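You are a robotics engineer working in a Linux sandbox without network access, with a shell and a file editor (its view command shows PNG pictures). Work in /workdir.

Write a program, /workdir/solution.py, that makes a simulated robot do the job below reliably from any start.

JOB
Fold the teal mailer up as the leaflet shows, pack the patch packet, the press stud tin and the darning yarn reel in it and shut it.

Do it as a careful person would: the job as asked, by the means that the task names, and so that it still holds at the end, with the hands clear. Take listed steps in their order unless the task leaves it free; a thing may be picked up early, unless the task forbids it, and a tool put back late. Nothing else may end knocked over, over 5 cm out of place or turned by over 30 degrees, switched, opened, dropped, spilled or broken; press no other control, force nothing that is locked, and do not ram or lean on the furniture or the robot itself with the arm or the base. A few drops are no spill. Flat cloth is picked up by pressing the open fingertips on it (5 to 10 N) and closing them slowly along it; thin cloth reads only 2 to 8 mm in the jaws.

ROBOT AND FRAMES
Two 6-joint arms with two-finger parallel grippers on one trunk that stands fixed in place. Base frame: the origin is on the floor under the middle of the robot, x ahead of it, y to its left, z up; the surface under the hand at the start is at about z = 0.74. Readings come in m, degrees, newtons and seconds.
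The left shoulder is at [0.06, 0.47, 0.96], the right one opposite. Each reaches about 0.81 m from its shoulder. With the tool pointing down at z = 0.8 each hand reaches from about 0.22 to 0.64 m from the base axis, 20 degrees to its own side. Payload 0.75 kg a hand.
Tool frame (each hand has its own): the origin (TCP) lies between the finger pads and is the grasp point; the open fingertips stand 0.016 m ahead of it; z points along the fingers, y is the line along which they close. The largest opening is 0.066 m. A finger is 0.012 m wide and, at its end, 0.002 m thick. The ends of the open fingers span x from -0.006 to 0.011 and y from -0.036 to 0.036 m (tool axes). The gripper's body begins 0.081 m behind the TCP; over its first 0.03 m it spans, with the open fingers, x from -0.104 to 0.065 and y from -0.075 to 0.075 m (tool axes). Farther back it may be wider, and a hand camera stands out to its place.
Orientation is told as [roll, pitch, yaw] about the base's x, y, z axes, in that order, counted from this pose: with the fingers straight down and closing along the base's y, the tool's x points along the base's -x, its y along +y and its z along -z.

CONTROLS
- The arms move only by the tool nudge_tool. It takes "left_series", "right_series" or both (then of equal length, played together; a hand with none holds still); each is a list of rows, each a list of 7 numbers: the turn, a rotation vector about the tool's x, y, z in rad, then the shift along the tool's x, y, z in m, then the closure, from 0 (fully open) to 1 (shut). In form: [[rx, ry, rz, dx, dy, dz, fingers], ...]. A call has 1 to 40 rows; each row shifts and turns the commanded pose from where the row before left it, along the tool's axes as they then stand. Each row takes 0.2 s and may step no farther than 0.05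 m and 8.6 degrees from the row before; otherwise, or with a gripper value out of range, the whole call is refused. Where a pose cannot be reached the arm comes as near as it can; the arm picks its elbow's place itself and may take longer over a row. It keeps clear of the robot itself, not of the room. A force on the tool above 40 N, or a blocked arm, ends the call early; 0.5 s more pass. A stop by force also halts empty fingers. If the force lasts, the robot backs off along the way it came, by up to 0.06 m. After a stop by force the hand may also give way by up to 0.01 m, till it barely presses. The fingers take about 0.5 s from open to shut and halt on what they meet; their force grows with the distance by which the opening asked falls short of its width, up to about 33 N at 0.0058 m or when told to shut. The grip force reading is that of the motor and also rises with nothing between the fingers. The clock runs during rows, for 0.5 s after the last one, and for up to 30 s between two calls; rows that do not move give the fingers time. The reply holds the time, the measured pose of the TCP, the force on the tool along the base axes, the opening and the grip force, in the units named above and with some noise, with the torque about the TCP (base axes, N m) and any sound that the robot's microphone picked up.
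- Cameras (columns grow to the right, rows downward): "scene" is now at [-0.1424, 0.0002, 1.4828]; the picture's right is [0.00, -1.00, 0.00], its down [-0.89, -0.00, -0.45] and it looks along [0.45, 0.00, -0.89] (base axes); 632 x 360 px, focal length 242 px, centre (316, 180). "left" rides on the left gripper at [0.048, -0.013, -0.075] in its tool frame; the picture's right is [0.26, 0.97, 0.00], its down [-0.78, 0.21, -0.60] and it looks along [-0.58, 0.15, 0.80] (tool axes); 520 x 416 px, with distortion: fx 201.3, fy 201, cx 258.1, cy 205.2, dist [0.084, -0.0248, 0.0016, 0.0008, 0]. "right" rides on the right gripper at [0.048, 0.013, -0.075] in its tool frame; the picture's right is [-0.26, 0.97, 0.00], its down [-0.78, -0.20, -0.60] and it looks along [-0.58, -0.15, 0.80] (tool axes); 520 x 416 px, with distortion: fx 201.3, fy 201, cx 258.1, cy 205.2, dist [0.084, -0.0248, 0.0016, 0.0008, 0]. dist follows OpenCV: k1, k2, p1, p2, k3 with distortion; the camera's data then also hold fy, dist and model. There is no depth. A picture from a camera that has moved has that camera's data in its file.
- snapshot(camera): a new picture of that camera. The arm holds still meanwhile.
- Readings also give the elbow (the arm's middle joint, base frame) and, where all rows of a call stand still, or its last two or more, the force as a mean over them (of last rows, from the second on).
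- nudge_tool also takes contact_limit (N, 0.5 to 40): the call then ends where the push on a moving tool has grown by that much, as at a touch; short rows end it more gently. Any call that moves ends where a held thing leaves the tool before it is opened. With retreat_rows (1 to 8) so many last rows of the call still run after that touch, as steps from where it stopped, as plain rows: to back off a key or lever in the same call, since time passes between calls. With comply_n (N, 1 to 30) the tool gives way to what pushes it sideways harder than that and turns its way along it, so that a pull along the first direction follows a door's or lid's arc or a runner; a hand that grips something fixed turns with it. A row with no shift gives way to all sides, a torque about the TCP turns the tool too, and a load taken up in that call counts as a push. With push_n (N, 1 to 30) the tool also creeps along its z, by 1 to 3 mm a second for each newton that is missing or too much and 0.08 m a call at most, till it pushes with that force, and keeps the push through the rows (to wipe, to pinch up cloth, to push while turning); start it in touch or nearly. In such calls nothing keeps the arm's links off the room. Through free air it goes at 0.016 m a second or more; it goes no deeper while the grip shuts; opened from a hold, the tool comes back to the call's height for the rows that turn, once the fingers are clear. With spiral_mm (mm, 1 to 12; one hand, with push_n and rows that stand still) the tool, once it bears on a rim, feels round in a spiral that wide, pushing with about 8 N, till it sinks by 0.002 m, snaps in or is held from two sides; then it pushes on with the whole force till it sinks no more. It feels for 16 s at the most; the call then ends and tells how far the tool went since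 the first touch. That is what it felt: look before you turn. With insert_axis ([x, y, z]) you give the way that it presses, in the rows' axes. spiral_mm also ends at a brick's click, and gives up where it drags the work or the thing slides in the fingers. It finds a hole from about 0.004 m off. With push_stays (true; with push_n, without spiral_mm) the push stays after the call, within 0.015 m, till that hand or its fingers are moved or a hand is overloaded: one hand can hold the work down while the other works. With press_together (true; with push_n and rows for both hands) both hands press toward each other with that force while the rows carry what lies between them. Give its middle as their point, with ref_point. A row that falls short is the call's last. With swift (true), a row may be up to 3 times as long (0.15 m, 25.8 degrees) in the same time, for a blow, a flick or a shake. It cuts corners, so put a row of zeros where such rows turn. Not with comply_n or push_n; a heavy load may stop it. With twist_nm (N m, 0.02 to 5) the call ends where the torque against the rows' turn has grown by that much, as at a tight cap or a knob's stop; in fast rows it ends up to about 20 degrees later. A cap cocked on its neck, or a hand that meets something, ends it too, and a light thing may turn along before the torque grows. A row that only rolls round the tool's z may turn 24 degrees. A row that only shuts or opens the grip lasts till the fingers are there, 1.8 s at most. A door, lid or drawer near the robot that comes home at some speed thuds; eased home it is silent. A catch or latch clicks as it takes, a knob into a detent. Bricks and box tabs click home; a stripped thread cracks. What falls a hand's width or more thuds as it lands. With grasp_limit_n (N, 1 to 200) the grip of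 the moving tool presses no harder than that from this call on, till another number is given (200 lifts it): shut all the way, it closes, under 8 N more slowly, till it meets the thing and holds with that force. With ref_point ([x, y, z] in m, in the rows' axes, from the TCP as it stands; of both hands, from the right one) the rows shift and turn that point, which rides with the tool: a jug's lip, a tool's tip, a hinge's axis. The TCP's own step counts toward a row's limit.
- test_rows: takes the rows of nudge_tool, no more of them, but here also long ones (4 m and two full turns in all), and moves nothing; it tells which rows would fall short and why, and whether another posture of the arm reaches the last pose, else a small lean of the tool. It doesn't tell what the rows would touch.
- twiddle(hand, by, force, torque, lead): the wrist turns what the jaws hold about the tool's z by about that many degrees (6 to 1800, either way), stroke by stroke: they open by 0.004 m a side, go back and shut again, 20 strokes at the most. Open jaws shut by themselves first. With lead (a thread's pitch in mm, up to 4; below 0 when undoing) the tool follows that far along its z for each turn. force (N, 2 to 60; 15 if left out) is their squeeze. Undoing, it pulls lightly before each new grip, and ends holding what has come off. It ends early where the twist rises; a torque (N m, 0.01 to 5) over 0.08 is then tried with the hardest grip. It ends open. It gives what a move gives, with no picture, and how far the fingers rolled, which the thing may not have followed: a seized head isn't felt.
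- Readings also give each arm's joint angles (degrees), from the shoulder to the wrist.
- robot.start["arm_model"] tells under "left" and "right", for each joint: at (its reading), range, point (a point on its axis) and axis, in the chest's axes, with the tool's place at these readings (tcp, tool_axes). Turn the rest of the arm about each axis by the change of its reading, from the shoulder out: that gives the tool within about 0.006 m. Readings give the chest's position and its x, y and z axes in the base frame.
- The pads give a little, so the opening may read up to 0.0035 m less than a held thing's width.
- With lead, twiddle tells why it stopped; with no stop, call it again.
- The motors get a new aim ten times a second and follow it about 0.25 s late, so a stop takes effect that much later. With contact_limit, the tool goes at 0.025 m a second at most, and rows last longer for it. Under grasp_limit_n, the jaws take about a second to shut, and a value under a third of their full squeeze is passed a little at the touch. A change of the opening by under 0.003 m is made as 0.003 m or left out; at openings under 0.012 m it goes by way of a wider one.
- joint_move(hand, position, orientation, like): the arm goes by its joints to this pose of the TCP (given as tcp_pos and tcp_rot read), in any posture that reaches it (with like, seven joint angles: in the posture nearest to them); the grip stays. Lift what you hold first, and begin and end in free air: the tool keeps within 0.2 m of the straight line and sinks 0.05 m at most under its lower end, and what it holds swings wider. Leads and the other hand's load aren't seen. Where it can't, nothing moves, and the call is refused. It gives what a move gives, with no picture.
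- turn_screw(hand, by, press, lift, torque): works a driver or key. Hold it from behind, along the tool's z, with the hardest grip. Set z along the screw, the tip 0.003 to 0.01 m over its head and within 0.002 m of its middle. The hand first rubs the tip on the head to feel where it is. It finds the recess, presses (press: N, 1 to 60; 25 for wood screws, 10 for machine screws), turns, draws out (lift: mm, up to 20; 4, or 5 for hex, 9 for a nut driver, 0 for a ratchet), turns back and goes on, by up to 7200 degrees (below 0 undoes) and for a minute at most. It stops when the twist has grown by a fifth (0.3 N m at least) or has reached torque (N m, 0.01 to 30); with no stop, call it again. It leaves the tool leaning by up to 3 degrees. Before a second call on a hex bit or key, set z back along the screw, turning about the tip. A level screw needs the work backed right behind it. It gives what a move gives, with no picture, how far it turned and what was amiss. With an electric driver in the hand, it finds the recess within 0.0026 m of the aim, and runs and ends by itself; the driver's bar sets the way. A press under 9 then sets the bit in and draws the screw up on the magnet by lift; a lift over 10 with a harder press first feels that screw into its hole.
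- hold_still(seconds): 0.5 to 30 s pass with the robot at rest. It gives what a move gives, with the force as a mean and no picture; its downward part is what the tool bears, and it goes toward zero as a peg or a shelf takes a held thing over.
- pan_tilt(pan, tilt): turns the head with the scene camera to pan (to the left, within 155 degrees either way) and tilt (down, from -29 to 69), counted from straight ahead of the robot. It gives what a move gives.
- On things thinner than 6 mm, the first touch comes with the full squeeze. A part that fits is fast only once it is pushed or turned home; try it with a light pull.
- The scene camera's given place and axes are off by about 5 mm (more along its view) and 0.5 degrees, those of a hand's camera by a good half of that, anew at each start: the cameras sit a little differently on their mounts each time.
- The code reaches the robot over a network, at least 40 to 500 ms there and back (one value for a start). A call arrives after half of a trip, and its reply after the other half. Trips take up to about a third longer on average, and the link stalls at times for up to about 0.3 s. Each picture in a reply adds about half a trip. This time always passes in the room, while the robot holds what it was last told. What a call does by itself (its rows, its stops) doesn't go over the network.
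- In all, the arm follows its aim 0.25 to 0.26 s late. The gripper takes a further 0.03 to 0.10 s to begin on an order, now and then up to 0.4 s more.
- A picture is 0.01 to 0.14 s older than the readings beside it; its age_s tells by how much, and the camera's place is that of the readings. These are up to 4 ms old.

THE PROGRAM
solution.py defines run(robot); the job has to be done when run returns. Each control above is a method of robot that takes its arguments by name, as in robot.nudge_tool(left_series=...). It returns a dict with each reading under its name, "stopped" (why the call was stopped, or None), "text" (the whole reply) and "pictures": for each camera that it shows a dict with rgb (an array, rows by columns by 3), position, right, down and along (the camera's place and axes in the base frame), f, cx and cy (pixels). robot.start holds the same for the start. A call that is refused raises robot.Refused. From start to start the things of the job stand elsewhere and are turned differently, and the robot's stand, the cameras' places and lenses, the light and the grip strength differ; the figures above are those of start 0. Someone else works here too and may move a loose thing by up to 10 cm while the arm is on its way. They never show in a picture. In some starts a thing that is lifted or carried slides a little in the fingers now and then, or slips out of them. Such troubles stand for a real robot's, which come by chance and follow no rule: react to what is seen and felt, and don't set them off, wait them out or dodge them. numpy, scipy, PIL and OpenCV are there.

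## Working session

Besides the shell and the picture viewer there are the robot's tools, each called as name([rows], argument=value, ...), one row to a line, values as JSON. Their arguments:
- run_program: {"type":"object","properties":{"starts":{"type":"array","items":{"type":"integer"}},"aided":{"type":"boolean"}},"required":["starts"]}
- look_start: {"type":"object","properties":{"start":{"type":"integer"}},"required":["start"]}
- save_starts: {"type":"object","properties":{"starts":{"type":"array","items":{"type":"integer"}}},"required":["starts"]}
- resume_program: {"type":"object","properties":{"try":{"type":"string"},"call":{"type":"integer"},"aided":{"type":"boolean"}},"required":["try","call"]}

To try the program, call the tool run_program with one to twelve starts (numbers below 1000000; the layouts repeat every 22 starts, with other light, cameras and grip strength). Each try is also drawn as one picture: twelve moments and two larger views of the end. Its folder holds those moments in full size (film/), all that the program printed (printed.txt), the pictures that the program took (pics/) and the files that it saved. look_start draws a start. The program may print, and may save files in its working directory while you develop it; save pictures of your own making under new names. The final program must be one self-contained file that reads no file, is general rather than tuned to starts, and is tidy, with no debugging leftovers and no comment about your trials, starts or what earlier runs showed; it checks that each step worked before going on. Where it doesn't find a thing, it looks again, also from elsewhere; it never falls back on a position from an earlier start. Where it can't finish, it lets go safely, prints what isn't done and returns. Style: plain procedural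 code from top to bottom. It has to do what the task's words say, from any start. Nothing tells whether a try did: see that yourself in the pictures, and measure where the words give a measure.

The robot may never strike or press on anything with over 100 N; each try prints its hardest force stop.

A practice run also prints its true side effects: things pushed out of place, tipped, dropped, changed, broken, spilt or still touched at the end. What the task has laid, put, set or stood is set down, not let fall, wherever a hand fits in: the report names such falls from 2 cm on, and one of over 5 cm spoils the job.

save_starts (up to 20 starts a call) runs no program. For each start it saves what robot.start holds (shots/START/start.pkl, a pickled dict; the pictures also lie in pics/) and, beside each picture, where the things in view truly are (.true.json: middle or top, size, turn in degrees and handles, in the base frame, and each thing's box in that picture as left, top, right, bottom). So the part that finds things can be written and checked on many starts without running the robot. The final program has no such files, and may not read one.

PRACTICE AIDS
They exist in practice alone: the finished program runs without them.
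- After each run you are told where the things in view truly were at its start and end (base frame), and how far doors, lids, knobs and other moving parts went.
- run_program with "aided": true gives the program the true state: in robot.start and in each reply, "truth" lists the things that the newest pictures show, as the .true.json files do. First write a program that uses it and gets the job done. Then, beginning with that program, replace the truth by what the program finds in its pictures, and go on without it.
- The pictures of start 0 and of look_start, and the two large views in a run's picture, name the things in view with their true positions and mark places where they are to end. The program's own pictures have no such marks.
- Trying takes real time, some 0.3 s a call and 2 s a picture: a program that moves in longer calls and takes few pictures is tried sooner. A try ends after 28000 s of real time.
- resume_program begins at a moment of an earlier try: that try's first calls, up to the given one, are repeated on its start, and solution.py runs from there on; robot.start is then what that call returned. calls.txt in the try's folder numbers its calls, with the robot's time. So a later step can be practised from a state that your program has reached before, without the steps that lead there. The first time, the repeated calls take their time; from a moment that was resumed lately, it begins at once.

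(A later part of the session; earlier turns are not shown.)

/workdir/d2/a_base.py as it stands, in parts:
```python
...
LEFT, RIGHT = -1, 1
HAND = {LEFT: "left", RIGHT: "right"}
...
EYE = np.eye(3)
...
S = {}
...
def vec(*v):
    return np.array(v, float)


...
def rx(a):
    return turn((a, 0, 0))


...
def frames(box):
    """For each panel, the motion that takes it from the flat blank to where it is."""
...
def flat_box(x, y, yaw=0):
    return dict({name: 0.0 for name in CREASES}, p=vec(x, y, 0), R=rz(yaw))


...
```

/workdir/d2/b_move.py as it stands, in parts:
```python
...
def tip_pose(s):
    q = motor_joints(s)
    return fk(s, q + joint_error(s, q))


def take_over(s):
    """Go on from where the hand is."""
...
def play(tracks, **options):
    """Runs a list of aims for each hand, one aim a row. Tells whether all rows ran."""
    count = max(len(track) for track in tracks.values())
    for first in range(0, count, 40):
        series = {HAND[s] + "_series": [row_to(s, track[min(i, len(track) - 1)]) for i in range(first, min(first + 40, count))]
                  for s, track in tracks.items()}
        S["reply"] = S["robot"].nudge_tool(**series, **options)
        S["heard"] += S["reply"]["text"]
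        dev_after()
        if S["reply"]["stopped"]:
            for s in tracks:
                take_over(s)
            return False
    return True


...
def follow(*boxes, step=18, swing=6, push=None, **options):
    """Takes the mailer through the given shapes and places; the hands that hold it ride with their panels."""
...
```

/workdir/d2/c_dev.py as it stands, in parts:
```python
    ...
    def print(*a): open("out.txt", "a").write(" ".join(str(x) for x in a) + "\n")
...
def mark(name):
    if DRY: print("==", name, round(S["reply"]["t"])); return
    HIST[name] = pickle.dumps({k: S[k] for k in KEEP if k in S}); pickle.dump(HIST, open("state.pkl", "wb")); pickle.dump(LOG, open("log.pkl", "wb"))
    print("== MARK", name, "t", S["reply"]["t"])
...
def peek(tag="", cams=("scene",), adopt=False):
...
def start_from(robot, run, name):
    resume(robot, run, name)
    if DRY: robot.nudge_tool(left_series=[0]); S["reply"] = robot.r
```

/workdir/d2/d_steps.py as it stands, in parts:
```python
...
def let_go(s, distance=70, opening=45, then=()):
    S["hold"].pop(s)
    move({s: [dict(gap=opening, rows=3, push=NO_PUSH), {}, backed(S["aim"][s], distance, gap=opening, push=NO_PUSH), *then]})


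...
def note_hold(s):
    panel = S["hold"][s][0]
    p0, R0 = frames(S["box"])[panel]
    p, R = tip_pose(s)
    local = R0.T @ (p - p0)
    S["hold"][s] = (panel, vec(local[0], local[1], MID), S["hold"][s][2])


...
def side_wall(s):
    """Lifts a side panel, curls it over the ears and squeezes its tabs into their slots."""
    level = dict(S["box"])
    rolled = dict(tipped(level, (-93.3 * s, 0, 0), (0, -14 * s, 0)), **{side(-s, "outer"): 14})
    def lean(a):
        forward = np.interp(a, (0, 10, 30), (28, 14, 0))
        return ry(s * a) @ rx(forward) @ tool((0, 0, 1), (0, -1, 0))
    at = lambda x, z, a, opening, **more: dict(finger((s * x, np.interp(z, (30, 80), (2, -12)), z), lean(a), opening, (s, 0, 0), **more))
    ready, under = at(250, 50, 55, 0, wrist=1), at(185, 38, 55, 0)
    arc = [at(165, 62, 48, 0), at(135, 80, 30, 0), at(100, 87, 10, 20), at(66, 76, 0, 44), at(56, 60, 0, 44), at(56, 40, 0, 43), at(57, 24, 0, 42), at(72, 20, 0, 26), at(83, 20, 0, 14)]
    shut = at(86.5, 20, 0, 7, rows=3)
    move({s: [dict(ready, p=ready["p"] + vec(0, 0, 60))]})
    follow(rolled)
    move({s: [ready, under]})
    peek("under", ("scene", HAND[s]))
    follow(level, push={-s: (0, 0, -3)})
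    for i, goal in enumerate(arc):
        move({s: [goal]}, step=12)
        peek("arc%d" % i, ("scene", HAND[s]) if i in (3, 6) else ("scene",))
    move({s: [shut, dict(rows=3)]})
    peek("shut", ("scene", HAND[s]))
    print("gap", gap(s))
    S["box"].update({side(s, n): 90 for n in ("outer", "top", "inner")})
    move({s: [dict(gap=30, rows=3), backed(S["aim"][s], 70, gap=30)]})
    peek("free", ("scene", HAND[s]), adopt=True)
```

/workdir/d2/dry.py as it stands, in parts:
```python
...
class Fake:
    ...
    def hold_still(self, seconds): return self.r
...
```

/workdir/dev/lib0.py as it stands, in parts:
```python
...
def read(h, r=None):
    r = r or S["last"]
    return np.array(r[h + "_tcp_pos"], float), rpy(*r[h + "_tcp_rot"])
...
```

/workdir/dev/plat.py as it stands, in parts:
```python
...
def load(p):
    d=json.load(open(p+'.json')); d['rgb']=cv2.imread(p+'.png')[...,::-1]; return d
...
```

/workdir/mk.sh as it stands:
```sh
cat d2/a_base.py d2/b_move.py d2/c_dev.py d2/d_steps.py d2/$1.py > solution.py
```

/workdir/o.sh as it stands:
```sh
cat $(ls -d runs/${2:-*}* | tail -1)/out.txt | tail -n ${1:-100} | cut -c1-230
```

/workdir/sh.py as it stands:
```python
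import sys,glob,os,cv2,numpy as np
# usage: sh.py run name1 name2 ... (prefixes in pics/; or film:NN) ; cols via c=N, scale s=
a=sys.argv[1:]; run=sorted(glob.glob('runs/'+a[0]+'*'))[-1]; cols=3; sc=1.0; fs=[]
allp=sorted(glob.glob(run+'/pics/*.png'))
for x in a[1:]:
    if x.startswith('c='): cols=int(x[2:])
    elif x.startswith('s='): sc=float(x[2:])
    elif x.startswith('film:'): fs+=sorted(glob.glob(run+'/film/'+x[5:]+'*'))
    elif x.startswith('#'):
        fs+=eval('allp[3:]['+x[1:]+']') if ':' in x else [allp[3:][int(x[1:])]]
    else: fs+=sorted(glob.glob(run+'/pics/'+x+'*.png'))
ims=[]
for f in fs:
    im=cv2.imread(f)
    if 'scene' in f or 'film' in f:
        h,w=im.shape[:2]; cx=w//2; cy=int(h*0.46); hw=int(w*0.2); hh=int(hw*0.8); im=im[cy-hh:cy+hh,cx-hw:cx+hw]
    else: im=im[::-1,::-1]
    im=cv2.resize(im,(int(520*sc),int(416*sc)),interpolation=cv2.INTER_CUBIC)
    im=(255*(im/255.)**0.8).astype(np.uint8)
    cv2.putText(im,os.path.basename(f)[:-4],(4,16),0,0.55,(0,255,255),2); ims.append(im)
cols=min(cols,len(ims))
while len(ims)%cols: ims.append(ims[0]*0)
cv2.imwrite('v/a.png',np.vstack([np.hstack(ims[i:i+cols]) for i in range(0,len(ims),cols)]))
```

```bash
cd /workdir && sh o.sh 100 020
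```

```text
start #0 t 3 p [ 21.7 371.2  -0.4] r [-0.  -0.  -1.7] 
drag #1 t 13 p [  4.8 310.4   0.6] r [-0.   0.  -1.7] 
drag #2 t 18 p [  1.2 293.    0.5] r [-0.1  0.  -0.4] 
seesaw #3 t 27 p [  0.3 286.9  28.5] r [23.9  0.1 -0.7] front=-3
pinched #4 t 31 p [  0.3 286.3  29.7] r [25.3  0.2 -0.8] front=-2
     hold left lid dp [ 3.4  1.  -2.6] dr [-0.3 -0.   0.1] gap 2.0 err [3.7 0.3 1.7] F [-4. -5.  5.]
== MARK lid t 38.5
shown #6 t 42 p [-33.4 339.8 199.7] r [-22.6   0.1  -0.5] front=-2?
     hold left lid dp [ 3.6  3.3 -3.1] dr [-0.1 -0.2  0.1] gap 2.0 err [ 1.4 -1.3 -0.7] F [1. 4. 2.]
both #8 t 50 p [-33.6 340.2 201.3] r [-24.1  -0.2  -0.6] front=-3
     hold left lid dp [-0.2  0.3 -3.5] dr [-0.3  0.2  0.2] gap 2.0 err [ 1.4 -2.3 -3.2] F [-1. -1.  3.]
     hold right front dp [-1.8  0.3  0.2] dr [1.3 0.4 0.4] gap 2.0 err [-2.2  1.4  3.5] F [8. 0. 2.]
== MARK both t 50.4
back #9 t 56 p [ -2.5 374.  109.4] r [-43.8  -1.5   2.8] front=8 back=138 lid=16 Lbe=-3
     hold left lid dp [ 1.5  2.  -0. ] dr [ 0.5 -1.9  0.5] gap 2.0 err [-2.3  8.7  4.2] F [ 6. 16. -7.]
     hold right front dp [-1.3 -0.7  0.7] dr [-0.7  1.8 -1.1] gap 2.0 err [-1.5 -0.4  1. ] F [ 9. -7.  2.]
back #11 t 62 p [ -2.9 374.3 109.4] r [-44.   -1.1   2.6] front=8 back=140 lid=14 Lbe=-8
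     hold left lid dp [1.3 1.9 0.4] dr [ 0.4 -1.6  0.7] gap 2.0 err [-2.3  6.4  3.9] F [ 3. 10. -8.]
     hold right front dp [-1.9 -0.5  0.8] dr [-0.4  1.5 -1.2] gap 2.0 err [-2.4 -0.   0.9] F [ 7. -6.  2.]
89 #12 t 66 p [ -1.7 379.    6.8] r [-3.5  2.   0.5] front=83 back=87 lid=4 Router=2
     hold left lid dp [ 0.3 -1.4  0.6] dr [ 0.4 -0.4  2.1] gap 2.0 err [ 1.6  5.  -1.2] F [0. 8. 3.]
     hold right front dp [0.6 2.4 1.4] dr [-2.3  0.  -1.9] gap 2.2 err [0.1 2.2 0.5] F [10. -8.  4.]
down #13 t 67 p [  0.3 380.4   2.5] r [ 0.1  1.3 -0.3] front=86 back=85 lid=4
     hold left lid dp [0.1 0.1 0.2] dr [0.  0.4 1.9] gap 2.0 err [3.1 5.2 3.8] F [-6. -5.  8.]
     hold right front dp [-0.2  0.1  1.2] dr [-2.  -0.5 -1. ] gap 2.2 err [0.3 2.4 0.9] F [-1.  2. 14.]
free #15 t 70 p [  0.2 380.3   1.4] r [ 0.   0.7 -0.2] front=86 back=80 lid=4
     hold right front dp [-0.1 -0.1  1.1] dr [-1.8 -0.2 -0.6] gap 2.0 err [0.2 2.3 0.6] F [ 2. -2. 11.]
== MARK walls t 70.0
pushed left back ear #17 t 78 p [  0.3 379.8   0.2] r [0.2 0.1 0.1] front=87 back=85 lid=2 Lbe=162
     hold right front dp [0.2 0.1 1.3] dr [-1.5 -0.1  0. ] gap 2.0 err [ 0.6  2.4 -0.1] F [ 3. -1. 10.]
free #19 t 81 p [  0.3 379.6   0.2] r [0.1 0.  0.1] front=87 back=80 lid=2? Lbe=94
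     hold right front dp [0.1 0.2 1.4] dr [-1.4 -0.1  0. ] gap 2.0 err [ 0.5  2.4 -0.1] F [ 3. -2. 12.]
pushed left front ear #21 t 90 p [  2.3 382.2   0.2] r [-0.1  0.  -1.4] front=87 back=78 lid=2? Lfe=160 Lbe=94
     hold right front dp [-0.4  0.4  1.3] dr [-1.5 -1.1  0.2] gap 2.0 err [ 0.5  3.3 -0.1] F [ 2. -1. 12.]
free #23 t 92 p [  2.3 382.3   0.2] r [ 0.   0.  -1.4] front=87 back=78 lid=2? Lfe=93 Lbe=94
     hold right front dp [-0.5  0.2  1.2] dr [-1.6 -1.   0.2] gap 2.0 err [ 0.5  3.3 -0.1] F [ 2. -0. 12.]
== MARK lears t 92.0
swapped #25 t 102 p [  3.3 384.3   0.3] r [ 0.1  0.  -1.4] front=85 back=78 lid=2 Lfe=93 Lbe=94
     hold left front dp [ 1.9 -1.7  1. ] dr [-0.7  0.6 -0.3] gap 2.0 err [2.9 2.2 1.8] F [-4. -2.  8.]
== MARK swap t 101.6
pushed right back ear #27 t 111 p [  2.2 385.9   0.2] r [0.1 0.  0. ] front=85 back=87 lid=2 Lfe=93 Lbe=94 Rbe=160
     hold left front dp [-0.1 -0.   0.7] dr [-1.4  1.7 -0.4] gap 2.0 err [3.  2.7 1.7] F [-3. -2.  7.]
free #29 t 114 p [  2.2 385.9   0.1] r [0.2 0.  0. ] front=85 back=80 lid=2 Lfe=93 Lbe=94 Rbe=93
     hold left front dp [ 0.  -0.2  0.8] dr [-1.5  1.8 -0.4] gap 2.0 err [3.1 2.6 1.7] F [-4. -2.  6.]
pushed right front ear #31 t 122 p [  3.1 385.3   0.2] r [-0.   0.1 -2.9] front=83 back=79 lid=2 Lfe=93 Rfe=156 Lbe=94 Rbe=93
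     hold left front dp [0.2 0.1 1.1] dr [-2.8 -0.4  0. ] gap 2.2 err [1.5 3.  1.6] F [-7. -2.  9.]
free #33 t 125 p [  6.1 381.7   0.1] r [ 0.  -0.  -4.2] front=84 back=70 lid=2 Lfe=93 Rfe=92 Lbe=93 Rbe=91
     hold left front dp [0.  0.4 1.3] dr [-1.3 -1.3  0.1] gap 2.2 err [3.1 0.8 1.3] F [-3. -1.  7.]
== MARK ears t 124.7
under #35 t 132 p [  4.6 384.7  22. ] r [ -1.3 -12.9  -4.5] front=81 back=70 lid=2 Lfe=93 Rfe=92 Lbe=93 Rbe=91 Louter=13 Router=3
     hold left front dp [ 1.5 -1.4 -0.8] dr [-1.3  0.3 -1.2] gap 2.0 err [2.3 1.1 2.1] F [3. 2. 5.]
arc0 #36 t 135 p [  3.7 381.5   0.2] r [-0.1 -0.  -3.5] front=83 back=71 lid=2 Lfe=93 Rfe=92 Lbe=93 Rbe=91 Router=38 Rtop=9 Rinner=8
     hold left front dp [0.1 0.5 0.8] dr [-0.8  0.9  0.2] gap 2.0 err [-1.7 -0.2 -0.4] F [-9. -7.  7.]
arc1 #37 t 136 p [  4.  381.6   0.2] r [-0.1 -0.  -3.9] front=83 back=71 lid=2 Lfe=93 Rfe=92 Lbe=93 Rbe=91 Router=60 Rtop=9 Rinner=8
     hold left front dp [0.5 0.3 0.9] dr [-0.6  0.5  0.2] gap 2.0 err [-1.3  0.1 -0.1] F [-9. -6.  7.]
arc2 #38 t 138 p [  4.2 381.8   0.2] r [-0.  -0.  -3.7] front=83 back=71 lid=2 Lfe=93 Rfe=92 Lbe=93 Rbe=91 Router=85 Rtop=7 Rinner=7
     hold left front dp [0.4 0.3 1. ] dr [-0.7  0.7  0.2] gap 2.0 err [-0.9  0.3 -0.1] F [-9. -5.  7.]
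arc3 #40 t 139 p [  3.6 383.    0.1] r [ 0.  -0.  -2.9] front=82 back=71 lid=2 Lfe=93 Rfe=126 Lbe=93 Rbe=102 Router=94 Rtop=42 Rinner=12
     hold left front dp [0.4 0.4 1. ] dr [-1.2  1.4  0.1] gap 2.0 err [-0.9  1.  -0.4] F [-8. -4.  6.]
arc4 #41 t 141 p [  3.5 383.4   0. ] r [-0.1  0.  -2.7] front=82 back=71 lid=2 Lfe=93 Rfe=128 Lbe=93 Rbe=102? Router=94 Rtop=65 Rinner=21
     hold left front dp [0.2 0.5 0.8] dr [-1.1  1.5  0. ] gap 2.0 err [-0.9  1.2 -0.4] F [-7. -4.  7.]
arc5 #42 t 142 p [  3.3 383.5   0.1] r [-0.   0.  -2.7] front=83 back=71 lid=2 Lfe=93 Rfe=135 Lbe=93 Rbe=102? Router=94 Rtop=55 Rinner=48
     hold left front dp [0.4 0.6 0.9] dr [-0.9  1.5  0.1] gap 2.0 err [-0.9  1.4 -0.5] F [-7. -3.  6.]
arc6 #44 t 144 p [  3.2 383.8   0. ] r [ 0.1  0.  -2.5] front=82 back=71 lid=2 Lfe=93 Rfe=133 Lbe=93 Rbe=102? Router=94 Rtop=50 Rinner=56
     hold left front dp [0.3 0.5 1.2] dr [-1.1  1.7  0. ] gap 2.0 err [-1.   1.9 -0.6] F [-8. -2.  6.]
arc7 #45 t 146 p [  3.1 384.3   0.1] r [-0.1 -0.  -2.3] front=81 back=71 lid=2 Lfe=93 Rfe=127 Lbe=93 Rbe=102? Router=94 Rtop=27 Rinner=85
     hold left front dp [0.3 0.7 1.2] dr [-2.1  1.9  0.1] gap 2.2 err [-0.8  1.9 -0.6] F [-7. -4.  6.]
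arc8 #46 t 147 p [  3.2 384.6   0.2] r [-0.  -0.  -2.4] front=81 back=71 lid=2 Lfe=93 Rfe=122 Lbe=93 Rbe=102? Router=94 Rtop=18 Rinner=95
     hold left front dp [0.5 0.8 0.8] dr [-2.6  1.9  0. ] gap 2.2 err [-0.7  1.6 -0.6] F [-6. -4.  6.]
shut #48 t 154 p [  2.7 385.1   0.3] r [-0.2  0.  -1.9] front=81 back=71 lid=2 Lfe=93 Rfe=95 Lbe=93 Rbe=102? Router=91 Rtop=14 Rinner=123
     hold left front dp [0.5 1.  0.6] dr [-2.4  2.4  0. ] gap 2.2 err [-0.7  1.8 -0.8] F [-5. -2.  3.]
gap 22.5
free #50 t 156 p [  7.9 380.3   0.3] r [ 0.1 -0.  -5. ] front=82 back=71 lid=2 Lfe=93 Rfe=92 Lbe=93 Rbe=102? Router=59 Rtop=25 Rinner=74
     hold left front dp [0.3 0.5 1.2] dr [-1.  -0.2  0.3] gap 2.0 err [ 1.3 -0.6 -0.3] F [-4. -4.  5.]
== MARK right t 156.2
```

View /workdir/runs/020_start6/film.png

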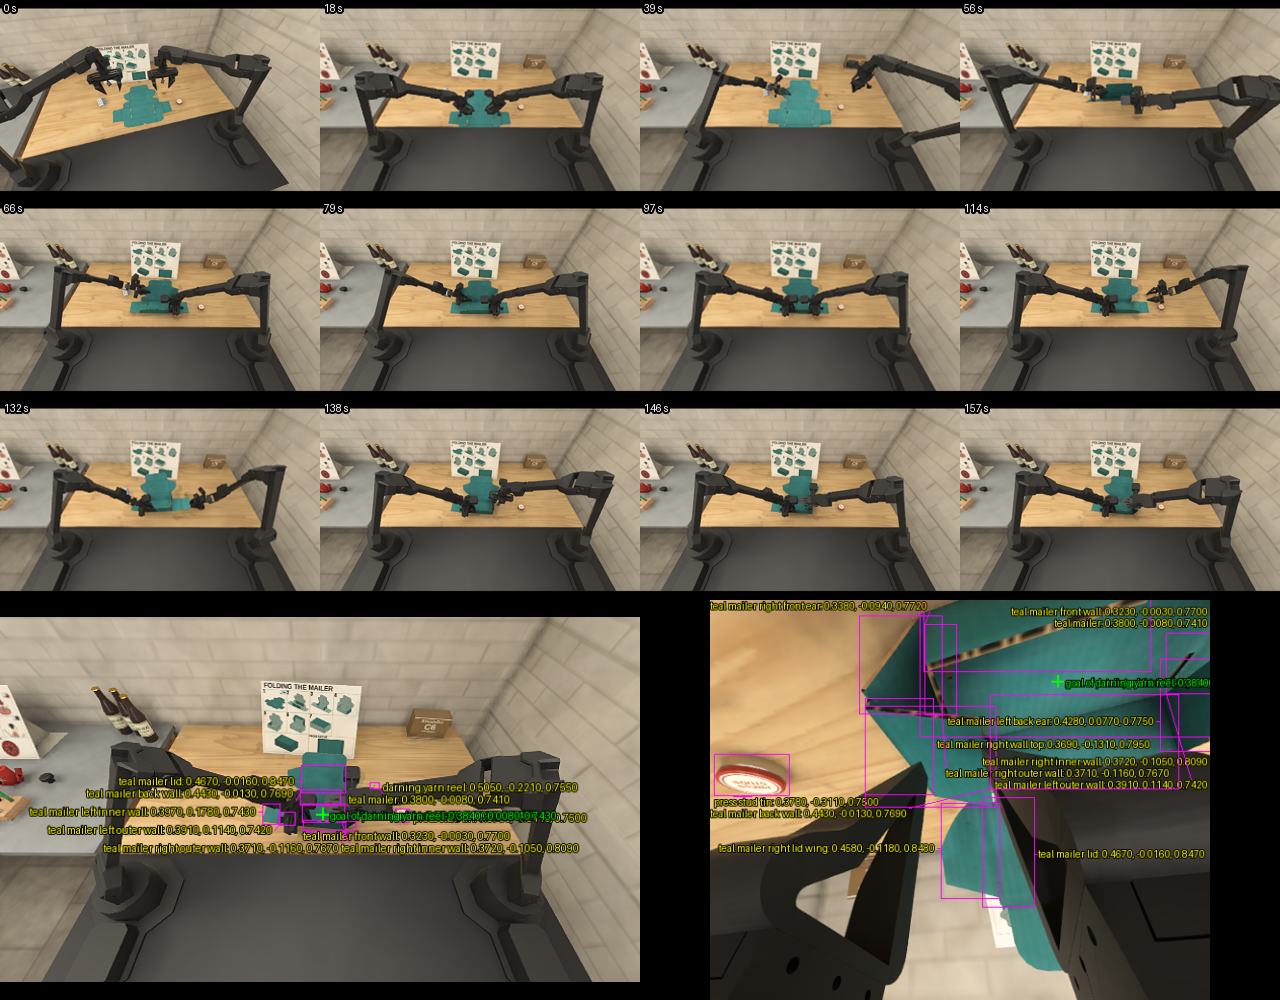

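```bash
cd /workdir && python3 sh.py 020 '#30' '#31' '#33' '#35' '#40' '#44' '#47' '#48' '#50' c=3 s=0.9
```

```text
(no output)
```

View /workdir/v/a.png

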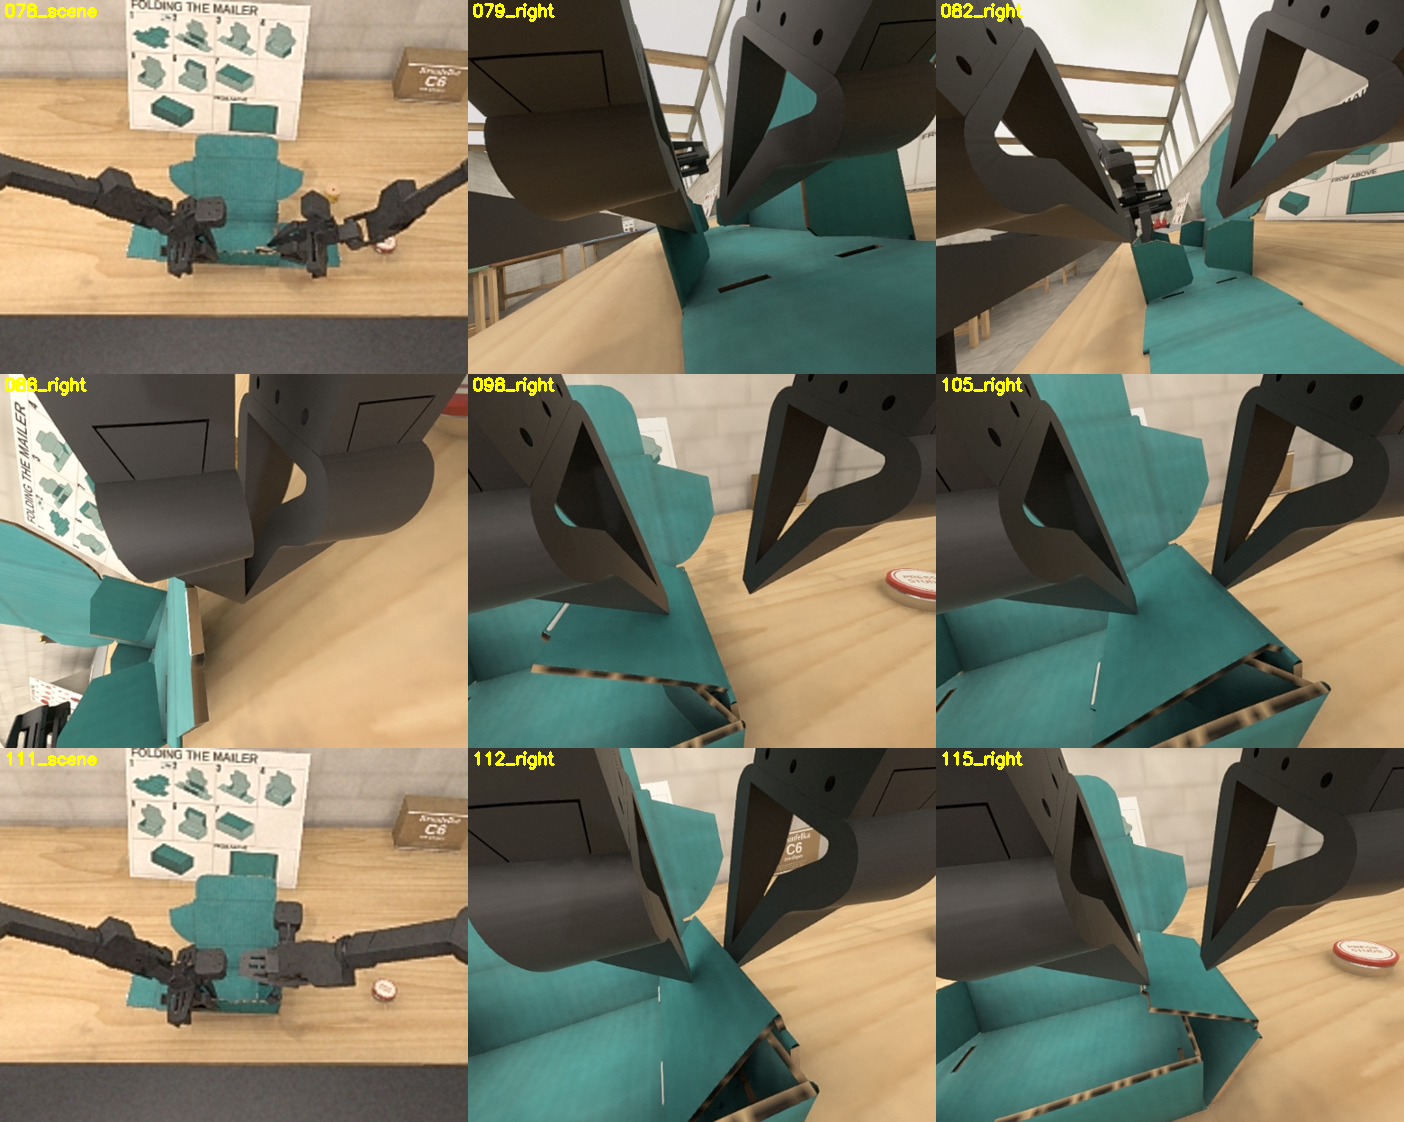

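```bash
cd /workdir
cat runs/020_start6/calls.txt | sed -n 72,90p | cut -c1-200; python3 - <<'E'
import pickle,numpy as np
L=pickle.load(open('runs/020_start6/log.pkl','rb'))
for i in (27,29,31,33,35,44,48):
    r=L[i]['reply']; print(i,L[i]['tag'],r['t'],np.round(r['right_joint angles']),np.round(r['right_ft_force']),r['right_finger_gap'])
E
ls runs/020_start6/film; grep -n "push\|front" runs/019_start6/out.txt | cut -c1-170 | head -20
```

```text
72 129.8 s nudge_tool
73 131.7 s nudge_tool
74 131.8 s snapshot
75 132.0 s snapshot
76 133.3 s nudge_tool
77 134.6 s nudge_tool
78 134.7 s snapshot
79 136.2 s nudge_tool
80 136.3 s snapshot
81 137.8 s nudge_tool
82 137.9 s snapshot
83 139.4 s nudge_tool
84 139.6 s snapshot
85 139.8 s snapshot
86 140.9 s nudge_tool
87 141.1 s snapshot
88 142.2 s nudge_tool
89 142.3 s snapshot
90 144.0 s nudge_tool
27 pushed right back ear 110.8 [  32.   45.    0.  102.  104.   46. -146.] [-5. -6.  5.] 0.015
29 free 113.6 [  14.   32.    0.  119.   91.   56. -149.] [  8.   4. -10.] 0.0505
31 pushed right front ear 122.2 [  39.   39.    0.  120.  121.   47. -162.] [ 4. -9.  4.] 0.0145
33 free 124.7 [  20.   27.    0.  134.  100.   56. -161.] [  8.   4. -11.] 0.05
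35 under 131.7 [ 20.  32.   0. 128.  96.  49. -66.] [-8. -6.  6.] 0.0
44 arc6 144.0 [ 62.  35.   0.  95. -43.  42.  94.] [-15. -18.  28.] 0.043
48 shut 153.5 [ 62.  33.   0.  98. -44.  40.  95.] [-4. -2. 17.] 0.0225
00_0s.png
01_18s.png
02_39s.png
03_56s.png
04_66s.png
05_79s.png
06_97s.png
07_114s.png
08_132s.png
09_138s.png
10_146s.png
11_157s.png
3:     hold right front dp [ 3.9  5.6 -1.6] dr [0.6 0.1 0.3] gap 2.0 err [-0.8  1.6  2.6] F [11. -2.  0.]
4:back146 #2 t 54 p [ -2.2 376.2 100. ] r [-45.4  -0.1   1.6] front=6 back=138 lid=10 Lbe=-4 Rbe=-4
6:     hold right front dp [-0.2  1.1 -1.5] dr [-0.9  0.3 -1.1] gap 2.0 err [-0.9  0.1 -0.7] F [11. -6.  1.]
7:89 #3 t 62 p [ -3.1 382.7   4.9] r [-2.2  1.7 -0.2] front=83 back=88 Router=2
9:     hold right front dp [ 3.3  3.9 -0.2] dr [-3.1 -0.2 -1.9] gap 2.2 err [ 0.4  3.9 -0.3] F [ 15. -10.   4.]
10:free #5 t 66 p [ -4.1 382.5   4.7] r [-2.   1.6  0.3] front=84 back=76 Router=2
11:     hold right front dp [ 3.1  4.7 -0. ] dr [-2.5  0.1 -1.8] gap 2.2 err [-0.4  4.3 -1.3] F [ 5. -2.  4.]
12:loose #6 t 68 p [ -2.7 387.2   4.6] r [-4.5  0.   0.3] front=71 back=71
13:holder #8 t 72 p [ 12.6 386.6  11.7] r [-12.   -0.1   1.2] front=79 back=71
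14:     hold right front dp [-18.2  10.2   1. ] dr [-1.6  0.5  0.4] gap 2.0 err [-2.1  1.1  4. ] F [-7.  5. -7.]
16:pushed left back ear #10 t 77 p [ 13.6 387.4  12.2] r [-12.7  -0.1   0.7] front=79 back=58 Lbe=141
17:     hold right front dp [-18.2  10.7   0.6] dr [-1.2 -0.1  0.4] gap 2.0 err [-1.6  1.4  4.6] F [-5.  4. -5.]
18:free #12 t 84 p [ 13.6 387.3  12.6] r [-13.1  -0.1   0.7] front=79 back=59 Lbe=81
19:     hold right front dp [-18.   10.3   1. ] dr [-0.9  0.1  0.5] gap 2.0 err [-1.4  1.9  5.8] F [-3.  4. -4.]
20:pushed left front ear #14 t 89 p [ 14.2 387.8  13.2] r [-13.5  -0.1   0.4] front=78 back=60 Lfe=144 Lbe=81
21:     hold right front dp [-18.2  10.6   1.2] dr [-1.3  0.1  0.5] gap 2.0 err [-1.2  2.5  6.5] F [-2.  4. -4.]
22:free #16 t 96 p [ 13.9 387.7  13.3] r [-13.6  -0.1   0.5] front=78 back=60 Lfe=83 Lbe=81
23:     hold right front dp [-18.   10.1   1.2] dr [-1.3  0.1  0.6] gap 2.0 err [-1.2  2.4  7.2] F [-1.  3. -2.]
```

```bash
cd /workdir && cat > call.sh <<'E'
# usage: sh call.sh RUN mark -> call number
d=$(ls -d runs/$1* | tail -1); t=$(grep "MARK $2 " $d/out.txt | tail -1 | awk '{print $5}'); awk -v t=$t '$2<=t+0.05 && $4!="snapshot"{n=$1} END{print n}' $d/calls.txt
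E
sh call.sh 020 both; sed -n 22,27p runs/020_start6/calls.txt
cat > d2/r6.py <<'E'
def run(robot):
    start_from(robot, "020", "both")
    home = flat_box(0, 378)
    pitched = lambda y, z, a, x=0, **k: dict(home, p=vec(x, y, z), R=rx(-a), **k)
    follow(pitched(360, 160, 32, -20, front=6, back=50), pitched(378, 110, 43, front=10, back=120), pitched(378, 110, 43, front=10, back=154))
    peek("154")
    for b in (160, 166, 172, 178):
        follow(pitched(378, 110, 43, front=10, back=b))
        S["reply"] = robot.hold_still(seconds=1)
        peek(str(b), ("scene", "right"))
        mark("b%d" % b)
    S["reply"] = robot.hold_still(seconds=3)
    follow(pitched(378, 80, 25, front=40, back=95), pitched(378, 25, 5, front=80, back=90), dict(home, p=vec(0, 378, 5), front=89, back=90))
    peek("89", adopt=True)
    for s in HAND:
        note_hold(s)
    follow(dict(home, front=92, back=90), push={RIGHT: (0, 0, -3)})
    peek("down")
    let_go(LEFT, 80, opening=60)
    peek("free", ("scene", "left"), adopt=True)
    mark("walls")
E
sh mk.sh r6
```

```text
22
22 50.4 s nudge_tool
23 50.5 s snapshot
24 50.8 s snapshot
25 56.3 s nudge_tool
26 56.5 s snapshot
27 62.2 s hold_still
```

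resume_program(try="020_start6", call=22, aided=true)

```text
start 6: the program ran to its end; ended at 80 s after 26 calls; force stops 0; side effects: mk box front is still touched; picture: runs/021_start6/film.png
truly, at the start (base frame, m): teal mailer middle [0.371, -0.022, 0.741], turned -92.0 degrees; patch packet middle [0.523, 0.274, 0.749], turned 18.0 degrees; teal mailer inside top [0.375, -0.022, 0.743], turned -92.0 degrees; press stud tin middle [0.378, -0.311, 0.75], turned -125.0 degrees; darning yarn reel middle [0.505, -0.221, 0.755], turned -123.0 degrees; teal mailer right front ear middle [0.286, -0.133, 0.741], turned to -0.0 degrees (shut 90.0, open 0.0); teal mailer right outer wall middle [0.367, -0.144, 0.741], turned to -0.0 degrees (shut 90.0, open 0.0); teal mailer right wall top middle [0.367, -0.176, 0.741], turned to 0.0 degrees (shut 90.0, open 0.0); teal mailer right inner wall middle [0.366, -0.208, 0.741], turned to 0.0 degrees (shut 90.0, open 0.0); teal mailer left outer wall middle [0.375, 0.101, 0.741], turned to -0.0 degrees (shut 90.0, open 0.0); teal mailer left front ear middle [0.293, 0.094, 0.741], turned to -0.0 degrees (shut 90.0, open 0.0); teal mailer left wall top middle [0.376, 0.133, 0.741], turned to 0.0 degrees (shut 90.0, open 0.0); teal mailer right back ear middle [0.449, -0.138, 0.741], turned to 0.0 degrees (shut 90.0, open 0.0); teal mailer front wall middle [0.288, -0.019, 0.741], turned to 0.0 degrees (shut 90.0, open 0.0); teal mailer left inner wall middle [0.377, 0.165, 0.741], turned to 0.0 degrees (shut 90.0, open 0.0); teal mailer left back ear middle [0.456, 0.09, 0.741], turned to 0.0 degrees (shut 90.0, open 0.0)
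truly, at the end (base frame, m): teal mailer middle [0.375, 0.004, 0.746], turned -88.0 degrees; patch packet middle [0.523, 0.274, 0.749], turned 18.0 degrees; teal mailer inside top [0.379, 0.004, 0.747], turned -88.0 degrees; press stud tin middle [0.378, -0.311, 0.75], turned -125.0 degrees; darning yarn reel middle [0.505, -0.221, 0.755], turned -123.0 degrees; teal mailer right front ear middle [0.324, -0.112, 0.768], turned to -0.8 degrees (shut 90.0, open 0.0); teal mailer left lid wing middle [0.448, 0.104, 0.859], turned to 0.0 degrees (shut 90.0, open 0.0); teal mailer front wall middle [0.321, 0.001, 0.774], turned to 90.1 degrees (shut 90.0, open 0.0); teal mailer right outer wall middle [0.379, -0.119, 0.741], turned to 2.5 degrees (shut 90.0, open 0.0); teal mailer right wall top middle [0.38, -0.151, 0.742], turned to 1.2 degrees (shut 90.0, open 0.0); teal mailer left back ear middle [0.432, 0.118, 0.777], turned to -1.1 degrees (shut 90.0, open 0.0); teal mailer right back ear middle [0.439, -0.109, 0.768], turned to -1.2 degrees (shut 90.0, open 0.0); teal mailer right inner wall middle [0.381, -0.183, 0.743], turned to 0.9 degrees (shut 90.0, open 0.0); teal mailer back wall middle [0.436, 0.004, 0.774], turned to 77.8 degrees (shut 90.0, open 0.0); teal mailer right lid wing middle [0.454, -0.102, 0.85], turned to 0.0 degrees (shut 90.0, open 0.0); teal mailer lid middle [0.451, 0.001, 0.854], turned to 1.9 degrees (shut 90.0, open 0.0)
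truly, parts that move: teal mailer right front ear turns from 90 (shut) to 0 (open) degrees: -0 at the start, -0.8 to -0 on the way, -0.8 at the end; teal mailer right outer wall turns from 90 (shut) to 0 (open) degrees: -0 at the start, -1.1 to 2.6 on the way, 2.5 at the end; teal mailer right wall top turns from 90 (shut) to 0 (open) degrees: 0 at the start, 0 to 1.2 on the way, 1.2 at the end; teal mailer right inner wall turns from 90 (shut) to 0 (open) degrees: 0 at the start, 0 to 0.9 on the way, 0.9 at the end; teal mailer left outer wall turns from 90 (shut) to 0 (open) degrees: -0 at the start, -1.1 to -0 on the way, -1.1 at the end; teal mailer left front ear turns from 90 (shut) to 0 (open) degrees: -0 at the start, -0 to -0 on the way, 0 at the end; teal mailer left wall top turns from 90 (shut) to 0 (open) degrees: 0 at the start, 0 to 0 on the way, -0 at the end; teal mailer right back ear turns from 90 (shut) to 0 (open) degrees: 0 at the start, -1.2 to 0 on the way, -1.2 at the end
```

```bash
cd /workdir && sh o.sh 100 021
```

```text
154 #0 t 56 p [ -2.7 373.5 109.8] r [-44.2  -1.2   3. ] front=7 back=138 lid=16 Lbe=-3
     hold left lid dp [1.6 1.6 0.1] dr [ 0.7 -1.8  0.8] gap 2.0 err [-2.2  8.4  4.4] F [ 4. 15. -8.]
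     hold right front dp [-1.7 -0.5  0.6] dr [-0.5  1.8 -1.4] gap 2.0 err [-1.7 -0.4  1.1] F [ 8. -6.  2.]
160 #2 t 59 p [ -2.6 372.8 108.7] r [-43.6  -1.4   3.1] front=8 back=138? lid=19 Lbe=-11
     hold left lid dp [1.1 3.1 5.3] dr [ 3.1 -2.2  1. ] gap 2.0 err [-2.2  9.4  6.3] F [ 2. 13. -8.]
     hold right front dp [-2.  -0.6  2. ] dr [-1.   1.9 -1.6] gap 2.0 err [-1.9 -0.6  0.5] F [ 7. -5.  2.]
== MARK b160 t 58.8
   >> left hand out of reach, approached as far as the arm can: row 1 (row 1: joint 6 at its end (1 is at the shoulder); short by 0.008 m and 3.0 degrees)
166 #4 t 62 p [ -2.8 372.9 108.5] r [-43.8  -1.    3.1] front=8 back=138? lid=18 Lbe=-13
     hold left lid dp [0.9 3.7 6.7] dr [ 4.1 -2.   1.1] gap 2.0 err [-2.2 18.2 12.2] F [ 3. 11. -8.]
     hold right front dp [-2.1 -0.8  2.1] dr [-0.8  1.6 -1.7] gap 2.0 err [-2.  -0.5  0.4] F [ 6. -5.  3.]
== MARK b166 t 61.7
   >> left hand out of reach, approached as far as the arm can: row 1 (row 1: joint 6 at its end (1 is at the shoulder); short by 0.009 m and 2.0 degrees)
172 #6 t 65 p [ -3.2 372.9 108.7] r [-43.6  -0.9   3.1] front=8 back=138? lid=18 Lbe=-14
     hold left lid dp [1.2 3.5 7.3] dr [ 4.2 -1.9  1.2] gap 2.0 err [-2.2 26.6 18.6] F [ 1. 10. -8.]
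     hold right front dp [-2.  -0.7  2.3] dr [-1.   1.5 -1.8] gap 2.0 err [-2.2 -0.5  0.3] F [ 5. -5.  2.]
== MARK b172 t 64.6
   >> left hand out of reach, approached as far as the arm can: row 1 (row 1: joint 6 at its end (1 is at the shoulder); short by 0.006 m and 3.0 degrees)
178 #8 t 68 p [ -3.3 372.8 108.7] r [-43.6  -0.9   3. ] front=8 back=138? lid=18 Lbe=-14
     hold left lid dp [1.3 3.9 7.7] dr [ 4.9 -1.8  1.2] gap 2.0 err [-2.1 34.2 26.2] F [ 4. 14. -7.]
     hold right front dp [-1.9 -0.4  2.4] dr [-1.   1.4 -1.7] gap 2.0 err [-2.3 -0.5  0.2] F [ 5. -5.  2.]
== MARK b178 t 67.5
89 #9 t 76 p [ -6.8 372.9  11.8] r [-3.3  4.2  2.4] front=84 back=78 Router=3
     hold left lid dp [ 0.  -2.2 -0.4] dr [-1.6 -2.8  3.7] gap 2.2 err [-2.6 19.6  2.2] F [ 4. 16. -6.]
     hold right front dp [1.  2.  1.5] dr [-1.2  1.1 -4.2] gap 2.0 err [-2.1 -1.4  3.1] F [ 10. -10.   5.]
down #10 t 77 p [ -5.2 374.2   7.8] r [0.8 3.6 1.8] front=91 back=77 lid=-3 Router=3
     hold left lid dp [-0.2  0.1 -0. ] dr [-1.5 -2.9  3.3] gap 2.2 err [-1.5 17.5  9.6] F [ 4. 13. -6.]
     hold right front dp [0.1 0.9 1.7] dr [-0.9  0.9 -3.5] gap 2.0 err [-2.4 -0.7  2.1] F [ 8. -9.  8.]
free #12 t 80 p [ -3.7 375.3   4.2] r [0.1 2.5 1.7] front=90 back=78 lid=2 Router=2
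     hold right front dp [-0.3  0.8  1.4] dr [-1.3  0.8 -2.5] gap 2.0 err [-1.6 -0.1  0.7] F [ 6. -7.  6.]
== MARK walls t 79.9
```

```bash
cd /workdir && cat d2/r3.py; cat d2/r2.py | tail -20; cut -c1-170 runs/018_start6/out.txt | tail -40
```

```text
def run(robot):
    if DRY:
        begin_dev(robot); S.update(pickle.loads(pickle.load(open("runs/017_start6/state.pkl","rb"))["end"]))
    else: resume(robot, "017", "end")
    S["box"] = dict(flat_box(8, 424, -13), front=67, back=16)
    Lr = tool((-0.8, 0.0, 1), (-1, -0.5, 0)); Rr = tool((0.3, -0.15, 1), (1, -0.2, 0))
    move({LEFT: [on("base", (-50, 35, 100), Lr, gap=0), on("base", (-25, 35, 20)), on("base", (-25, 35, 1), rows=3), dict(push=-9 * UP, rows=2)]})
    peek("pressed", adopt=True)
    spot = lambda a, off=0, **k: dict(on("front", (25, -92, -2 - off), box=shaped(front=a), **k), R=S["box"]["R"] @ Rr)
    move({RIGHT: [dict(spot(62, 20, gap=0), p=spot(62, 20)["p"] + vec(20, -30, 90)), dict(p=spot(62, 20)["p"] + vec(0, -15, 15)), spot(62, 0, rows=2)]})
    for top, hold in ((135, 6), (155, 6), (178, 0), (178, 10)):
        move({RIGHT: [spot(x) for x in np.arange(62, top + 1, (top - 62) / 10)]}); peek("pushed"); print("   F", TO_TABLE @ S["reply"]["right_ft_force"], tip_pose(RIGHT)[0] - S["aim"][RIGHT]["p"])
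        if hold: robot.hold_still(seconds=hold)
        move({RIGHT: [spot(x) for x in np.linspace(top, 62, 8)] + [spot(62, 10)]}); peek("free", adopt=True)
    robot.hold_still(seconds=20); peek("later")
    mark("end")
    grip = front_grip(RIGHT, 5)
    Lr = tool((-0.9, -0.1, 1), (-1, 0, 0))
    for top in (0, 140, 172):
        b = S["box"]; S["box"] = dict(b, front=max(b["front"], 62))
        pinch(RIGHT, grip)
        home = dict(flat_box(0, 370), back=b["back"])
        follow(dict(home, front=75, p=vec(0, 370, 0)), dict(home, front=100 if top == 0 else 116), push={RIGHT: (0, 0, -3)})
        peek("folded", adopt=True)
        if top:
            spot = lambda a, off=0, **k: dict(on("front", (-60, -100, -2 - off), box=shaped(front=a), **k), R=Lr)
            a = S["box"]["front"]
            move({LEFT: [dict(spot(a, 50, gap=0), p=spot(a, 50)["p"] + vec(-60, 0, 60)), spot(a, 25), spot(a, 0, rows=3)]})
            let_go(RIGHT, 60, opening=30, then=[parked(RIGHT)]); peek("L holds")
            move({LEFT: [spot(x) for x in np.linspace(a, top, 8)]}); peek("pressed"); print("F", TO_TABLE @ S["reply"]["left_ft_force"], tip_pose(LEFT)[0] - S["aim"][LEFT]["p"])
            move({LEFT: [spot(x) for x in np.linspace(top, 60, 10)] + [dict(p=spot(60)["p"] + vec(-80, -20, 10)), dict(p=vec(-220, 300, 150)), parked(LEFT)]})
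        else:
            follow(shaped(front=70)); let_go(RIGHT, 60, opening=40)
        peek("free", adopt=True)
    robot.hold_still(seconds=20); peek("later")
    mark("end")
pressed #0 t 180 p [  7.6 422.5   0.2] r [  0.    0.  -13.2] front=67 back=17
pushed #1 t 187 p [  7.6 422.6   0.1] r [  0.1  -0.  -13.3] front=124 back=17
   F [ 8.8 -9.6  5.3] [-5.5 -2.6  2. ]
free #2 t 197 p [  7.6 422.6   0.2] r [  0.   -0.  -13.2] front=74 back=17
pushed #3 t 200 p [  7.6 422.7   0.3] r [ -0.    0.  -13.2] front=139 back=17 Lfe=-7 Rfe=-6
   F [ 14.1 -15.   10.6] [-4.2 -2.8  6.1]
free #4 t 209 p [  7.6 422.9   0.3] r [  0.    0.  -13.3] front=84 back=17
pushed #5 t 212 p [  6.3 426.6   0.3] r [ -0.2   0.  -13.3] front=146 back=17 Lfe=-22 Rfe=-22
   F [ 18.3 -19.   23.2] [-8.1 -1.1 16.4]
free #6 t 215 p [  6.4 426.6   0.2] r [ -0.1   0.  -13.3] front=85 back=17 Lfe=-12 Rfe=-12
pushed #7 t 218 p [  5.6 428.6   0.1] r [ -0.1   0.  -13.3] front=149 back=17 Lfe=-34 Rfe=-34
   F [ 19.5 -19.   23.6] [-6.6 -1.1 14.3]
free #8 t 232 p [  5.5 428.9  -0. ] r [  0.    0.  -13.3] front=95 back=17 Lfe=-41 Rfe=-41
later #9 t 232 p [  5.6 428.9  -0. ] r [  0.    0.  -13.3] front=95 back=17 Lfe=-41 Rfe=-41
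== MARK end t 231.7
```

```bash
cd /workdir && python3 - <<'E'
import re
s=open('d2/b_move.py').read()
s=s.replace('''        if S["reply"]["stopped"]:
            for s in tracks:
                take_over(s)
            return False
''','''        if S["reply"]["stopped"] or "out of reach" in S["reply"]["text"]:
            for s in tracks:
                take_over(s)
            return False
''')
open('d2/b_move.py','w').write(s)
E
cat > d2/r7.py <<'E'
def run(robot):
    start_from(robot, "020", "ears")
    b = peek("start", adopt=True)
    panel, point, R = S["hold"][LEFT]
    p0, R0 = frames(b)[panel]; p, R = tip_pose(LEFT)
    S["hold"][LEFT] = (panel, R0.T @ (p - p0), R0.T @ R)
    follow(dict(b, p=vec(0, 380, 4), R=EYE, front=92))
    follow(dict(S["box"], p=vec(0, 380, 0)))
    peek("upright", adopt=True)
    S["box"]["front"] = 91
    side_wall(RIGHT)
    mark("right")
E
sh mk.sh r7; sh call.sh 020 ears
```

```text
68
```

```bash
cd /workdir && python3 - <<'E'
s=open('d2/d_steps.py').read()
old=s[s.index("    arc = ["):s.index("    shut = at")]
s=s.replace(old,'''    arc = [at(165, 62, 48, 0), at(135, 80, 30, 0), at(102, 84, 10, 20), at(78, 73, 0, 36), at(70, 62, 0, 38), at(68, 45, 0, 36), at(68, 27, 0, 33), at(77, 20, 0, 22), at(83, 20, 0, 14)]
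''')
s=s.replace("if i in (3, 6) else","if i in (3, 5, 7) else")
open('d2/d_steps.py','w').write(s)
E
sh mk.sh r7
```

```text
(no output)
```

resume_program(try="020_start6", call=68, aided=true)

```text
start 6: the program ran to its end; ended at 154 s after 37 calls; force stops 0; side effects: mk box front is still touched; picture: runs/022_start6/film.png
truly, at the start (base frame, m): teal mailer middle [0.371, -0.022, 0.741], turned -92.0 degrees; patch packet middle [0.523, 0.274, 0.749], turned 18.0 degrees; teal mailer inside top [0.375, -0.022, 0.743], turned -92.0 degrees; press stud tin middle [0.378, -0.311, 0.75], turned -125.0 degrees; darning yarn reel middle [0.505, -0.221, 0.755], turned -123.0 degrees; teal mailer right front ear middle [0.286, -0.133, 0.741], turned to -0.0 degrees (shut 90.0, open 0.0); teal mailer right outer wall middle [0.367, -0.144, 0.741], turned to -0.0 degrees (shut 90.0, open 0.0); teal mailer right wall top middle [0.367, -0.176, 0.741], turned to 0.0 degrees (shut 90.0, open 0.0); teal mailer right inner wall middle [0.366, -0.208, 0.741], turned to 0.0 degrees (shut 90.0, open 0.0); teal mailer left outer wall middle [0.375, 0.101, 0.741], turned to -0.0 degrees (shut 90.0, open 0.0); teal mailer left front ear middle [0.293, 0.094, 0.741], turned to -0.0 degrees (shut 90.0, open 0.0); teal mailer left wall top middle [0.376, 0.133, 0.741], turned to 0.0 degrees (shut 90.0, open 0.0); teal mailer right back ear middle [0.449, -0.138, 0.741], turned to 0.0 degrees (shut 90.0, open 0.0); teal mailer front wall middle [0.288, -0.019, 0.741], turned to 0.0 degrees (shut 90.0, open 0.0); teal mailer left inner wall middle [0.377, 0.165, 0.741], turned to 0.0 degrees (shut 90.0, open 0.0); teal mailer left back ear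 middle [0.456, 0.09, 0.741], turned to 0.0 degrees (shut 90.0, open 0.0)
truly, at the end (base frame, m): teal mailer middle [0.381, -0.003, 0.742], turned -89.0 degrees; teal mailer inside top [0.385, -0.003, 0.743], turned -89.0 degrees; press stud tin middle [0.378, -0.311, 0.75], turned -125.0 degrees; teal mailer front wall middle [0.328, -0.004, 0.771], turned to 92.4 degrees (shut 90.0, open 0.0); teal mailer right inner wall middle [0.383, -0.111, 0.81], turned to 62.9 degrees (shut 90.0, open 0.0); teal mailer right wall top middle [0.383, -0.134, 0.79], turned to 31.3 degrees (shut 90.0, open 0.0); teal mailer right front ear middle [0.353, -0.093, 0.769], turned to 92.1 degrees (shut 90.0, open 0.0); teal mailer right outer wall middle [0.383, -0.115, 0.764], turned to 50.4 degrees (shut 90.0, open 0.0); teal mailer right back ear middle [0.423, -0.094, 0.775], turned to 85.9 degrees (shut 90.0, open 0.0); teal mailer left back ear middle [0.42, 0.086, 0.775], turned to 93.3 degrees (shut 90.0, open 0.0); teal mailer left outer wall middle [0.379, 0.119, 0.742], turned to 0.7 degrees (shut 90.0, open 0.0); teal mailer back wall middle [0.444, -0.002, 0.769], turned to 71.4 degrees (shut 90.0, open 0.0); teal mailer right lid wing middle [0.47, -0.105, 0.847], turned to 1.1 degrees (shut 90.0, open 0.0); teal mailer left wall top middle [0.378, 0.152, 0.743], turned to 0.1 degrees (shut 90.0, open 0.0); teal mailer lid middle [0.469, -0.002, 0.847], turned to 2.5 degrees (shut 90.0, open 0.0); teal mailer left inner wall middle [0.378, 0.183, 0.743], turned to 0.0 degrees (shut 90.0, open 0.0)
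truly, parts that move: teal mailer right front ear turns from 90 (shut) to 0 (open) degrees: -0 at the start, -0.5 to 155.8 on the way, 92.1 at the end; teal mailer right outer wall turns from 90 (shut) to 0 (open) degrees: -0 at the start, -1.1 to 91.2 on the way, 50.4 at the end; teal mailer right wall top turns from 90 (shut) to 0 (open) degrees: 0 at the start, 0 to 63 on the way, 31.3 at the end; teal mailer right inner wall turns from 90 (shut) to 0 (open) degrees: 0 at the start, 0 to 111.2 on the way, 62.9 at the end; teal mailer left outer wall turns from 90 (shut) to 0 (open) degrees: -0 at the start, -1.1 to 13.6 on the way, 0.7 at the end; teal mailer left front ear turns from 90 (shut) to 0 (open) degrees: -0 at the start, -0 to 160.5 on the way, 92.6 at the end; teal mailer left wall top turns from 90 (shut) to 0 (open) degrees: 0 at the start, 0 to 0.1 on the way, 0.1 at the end; teal mailer right back ear turns from 90 (shut) to 0 (open) degrees: 0 at the start, -1.2 to 160.2 on the way, 85.9 at the end
```

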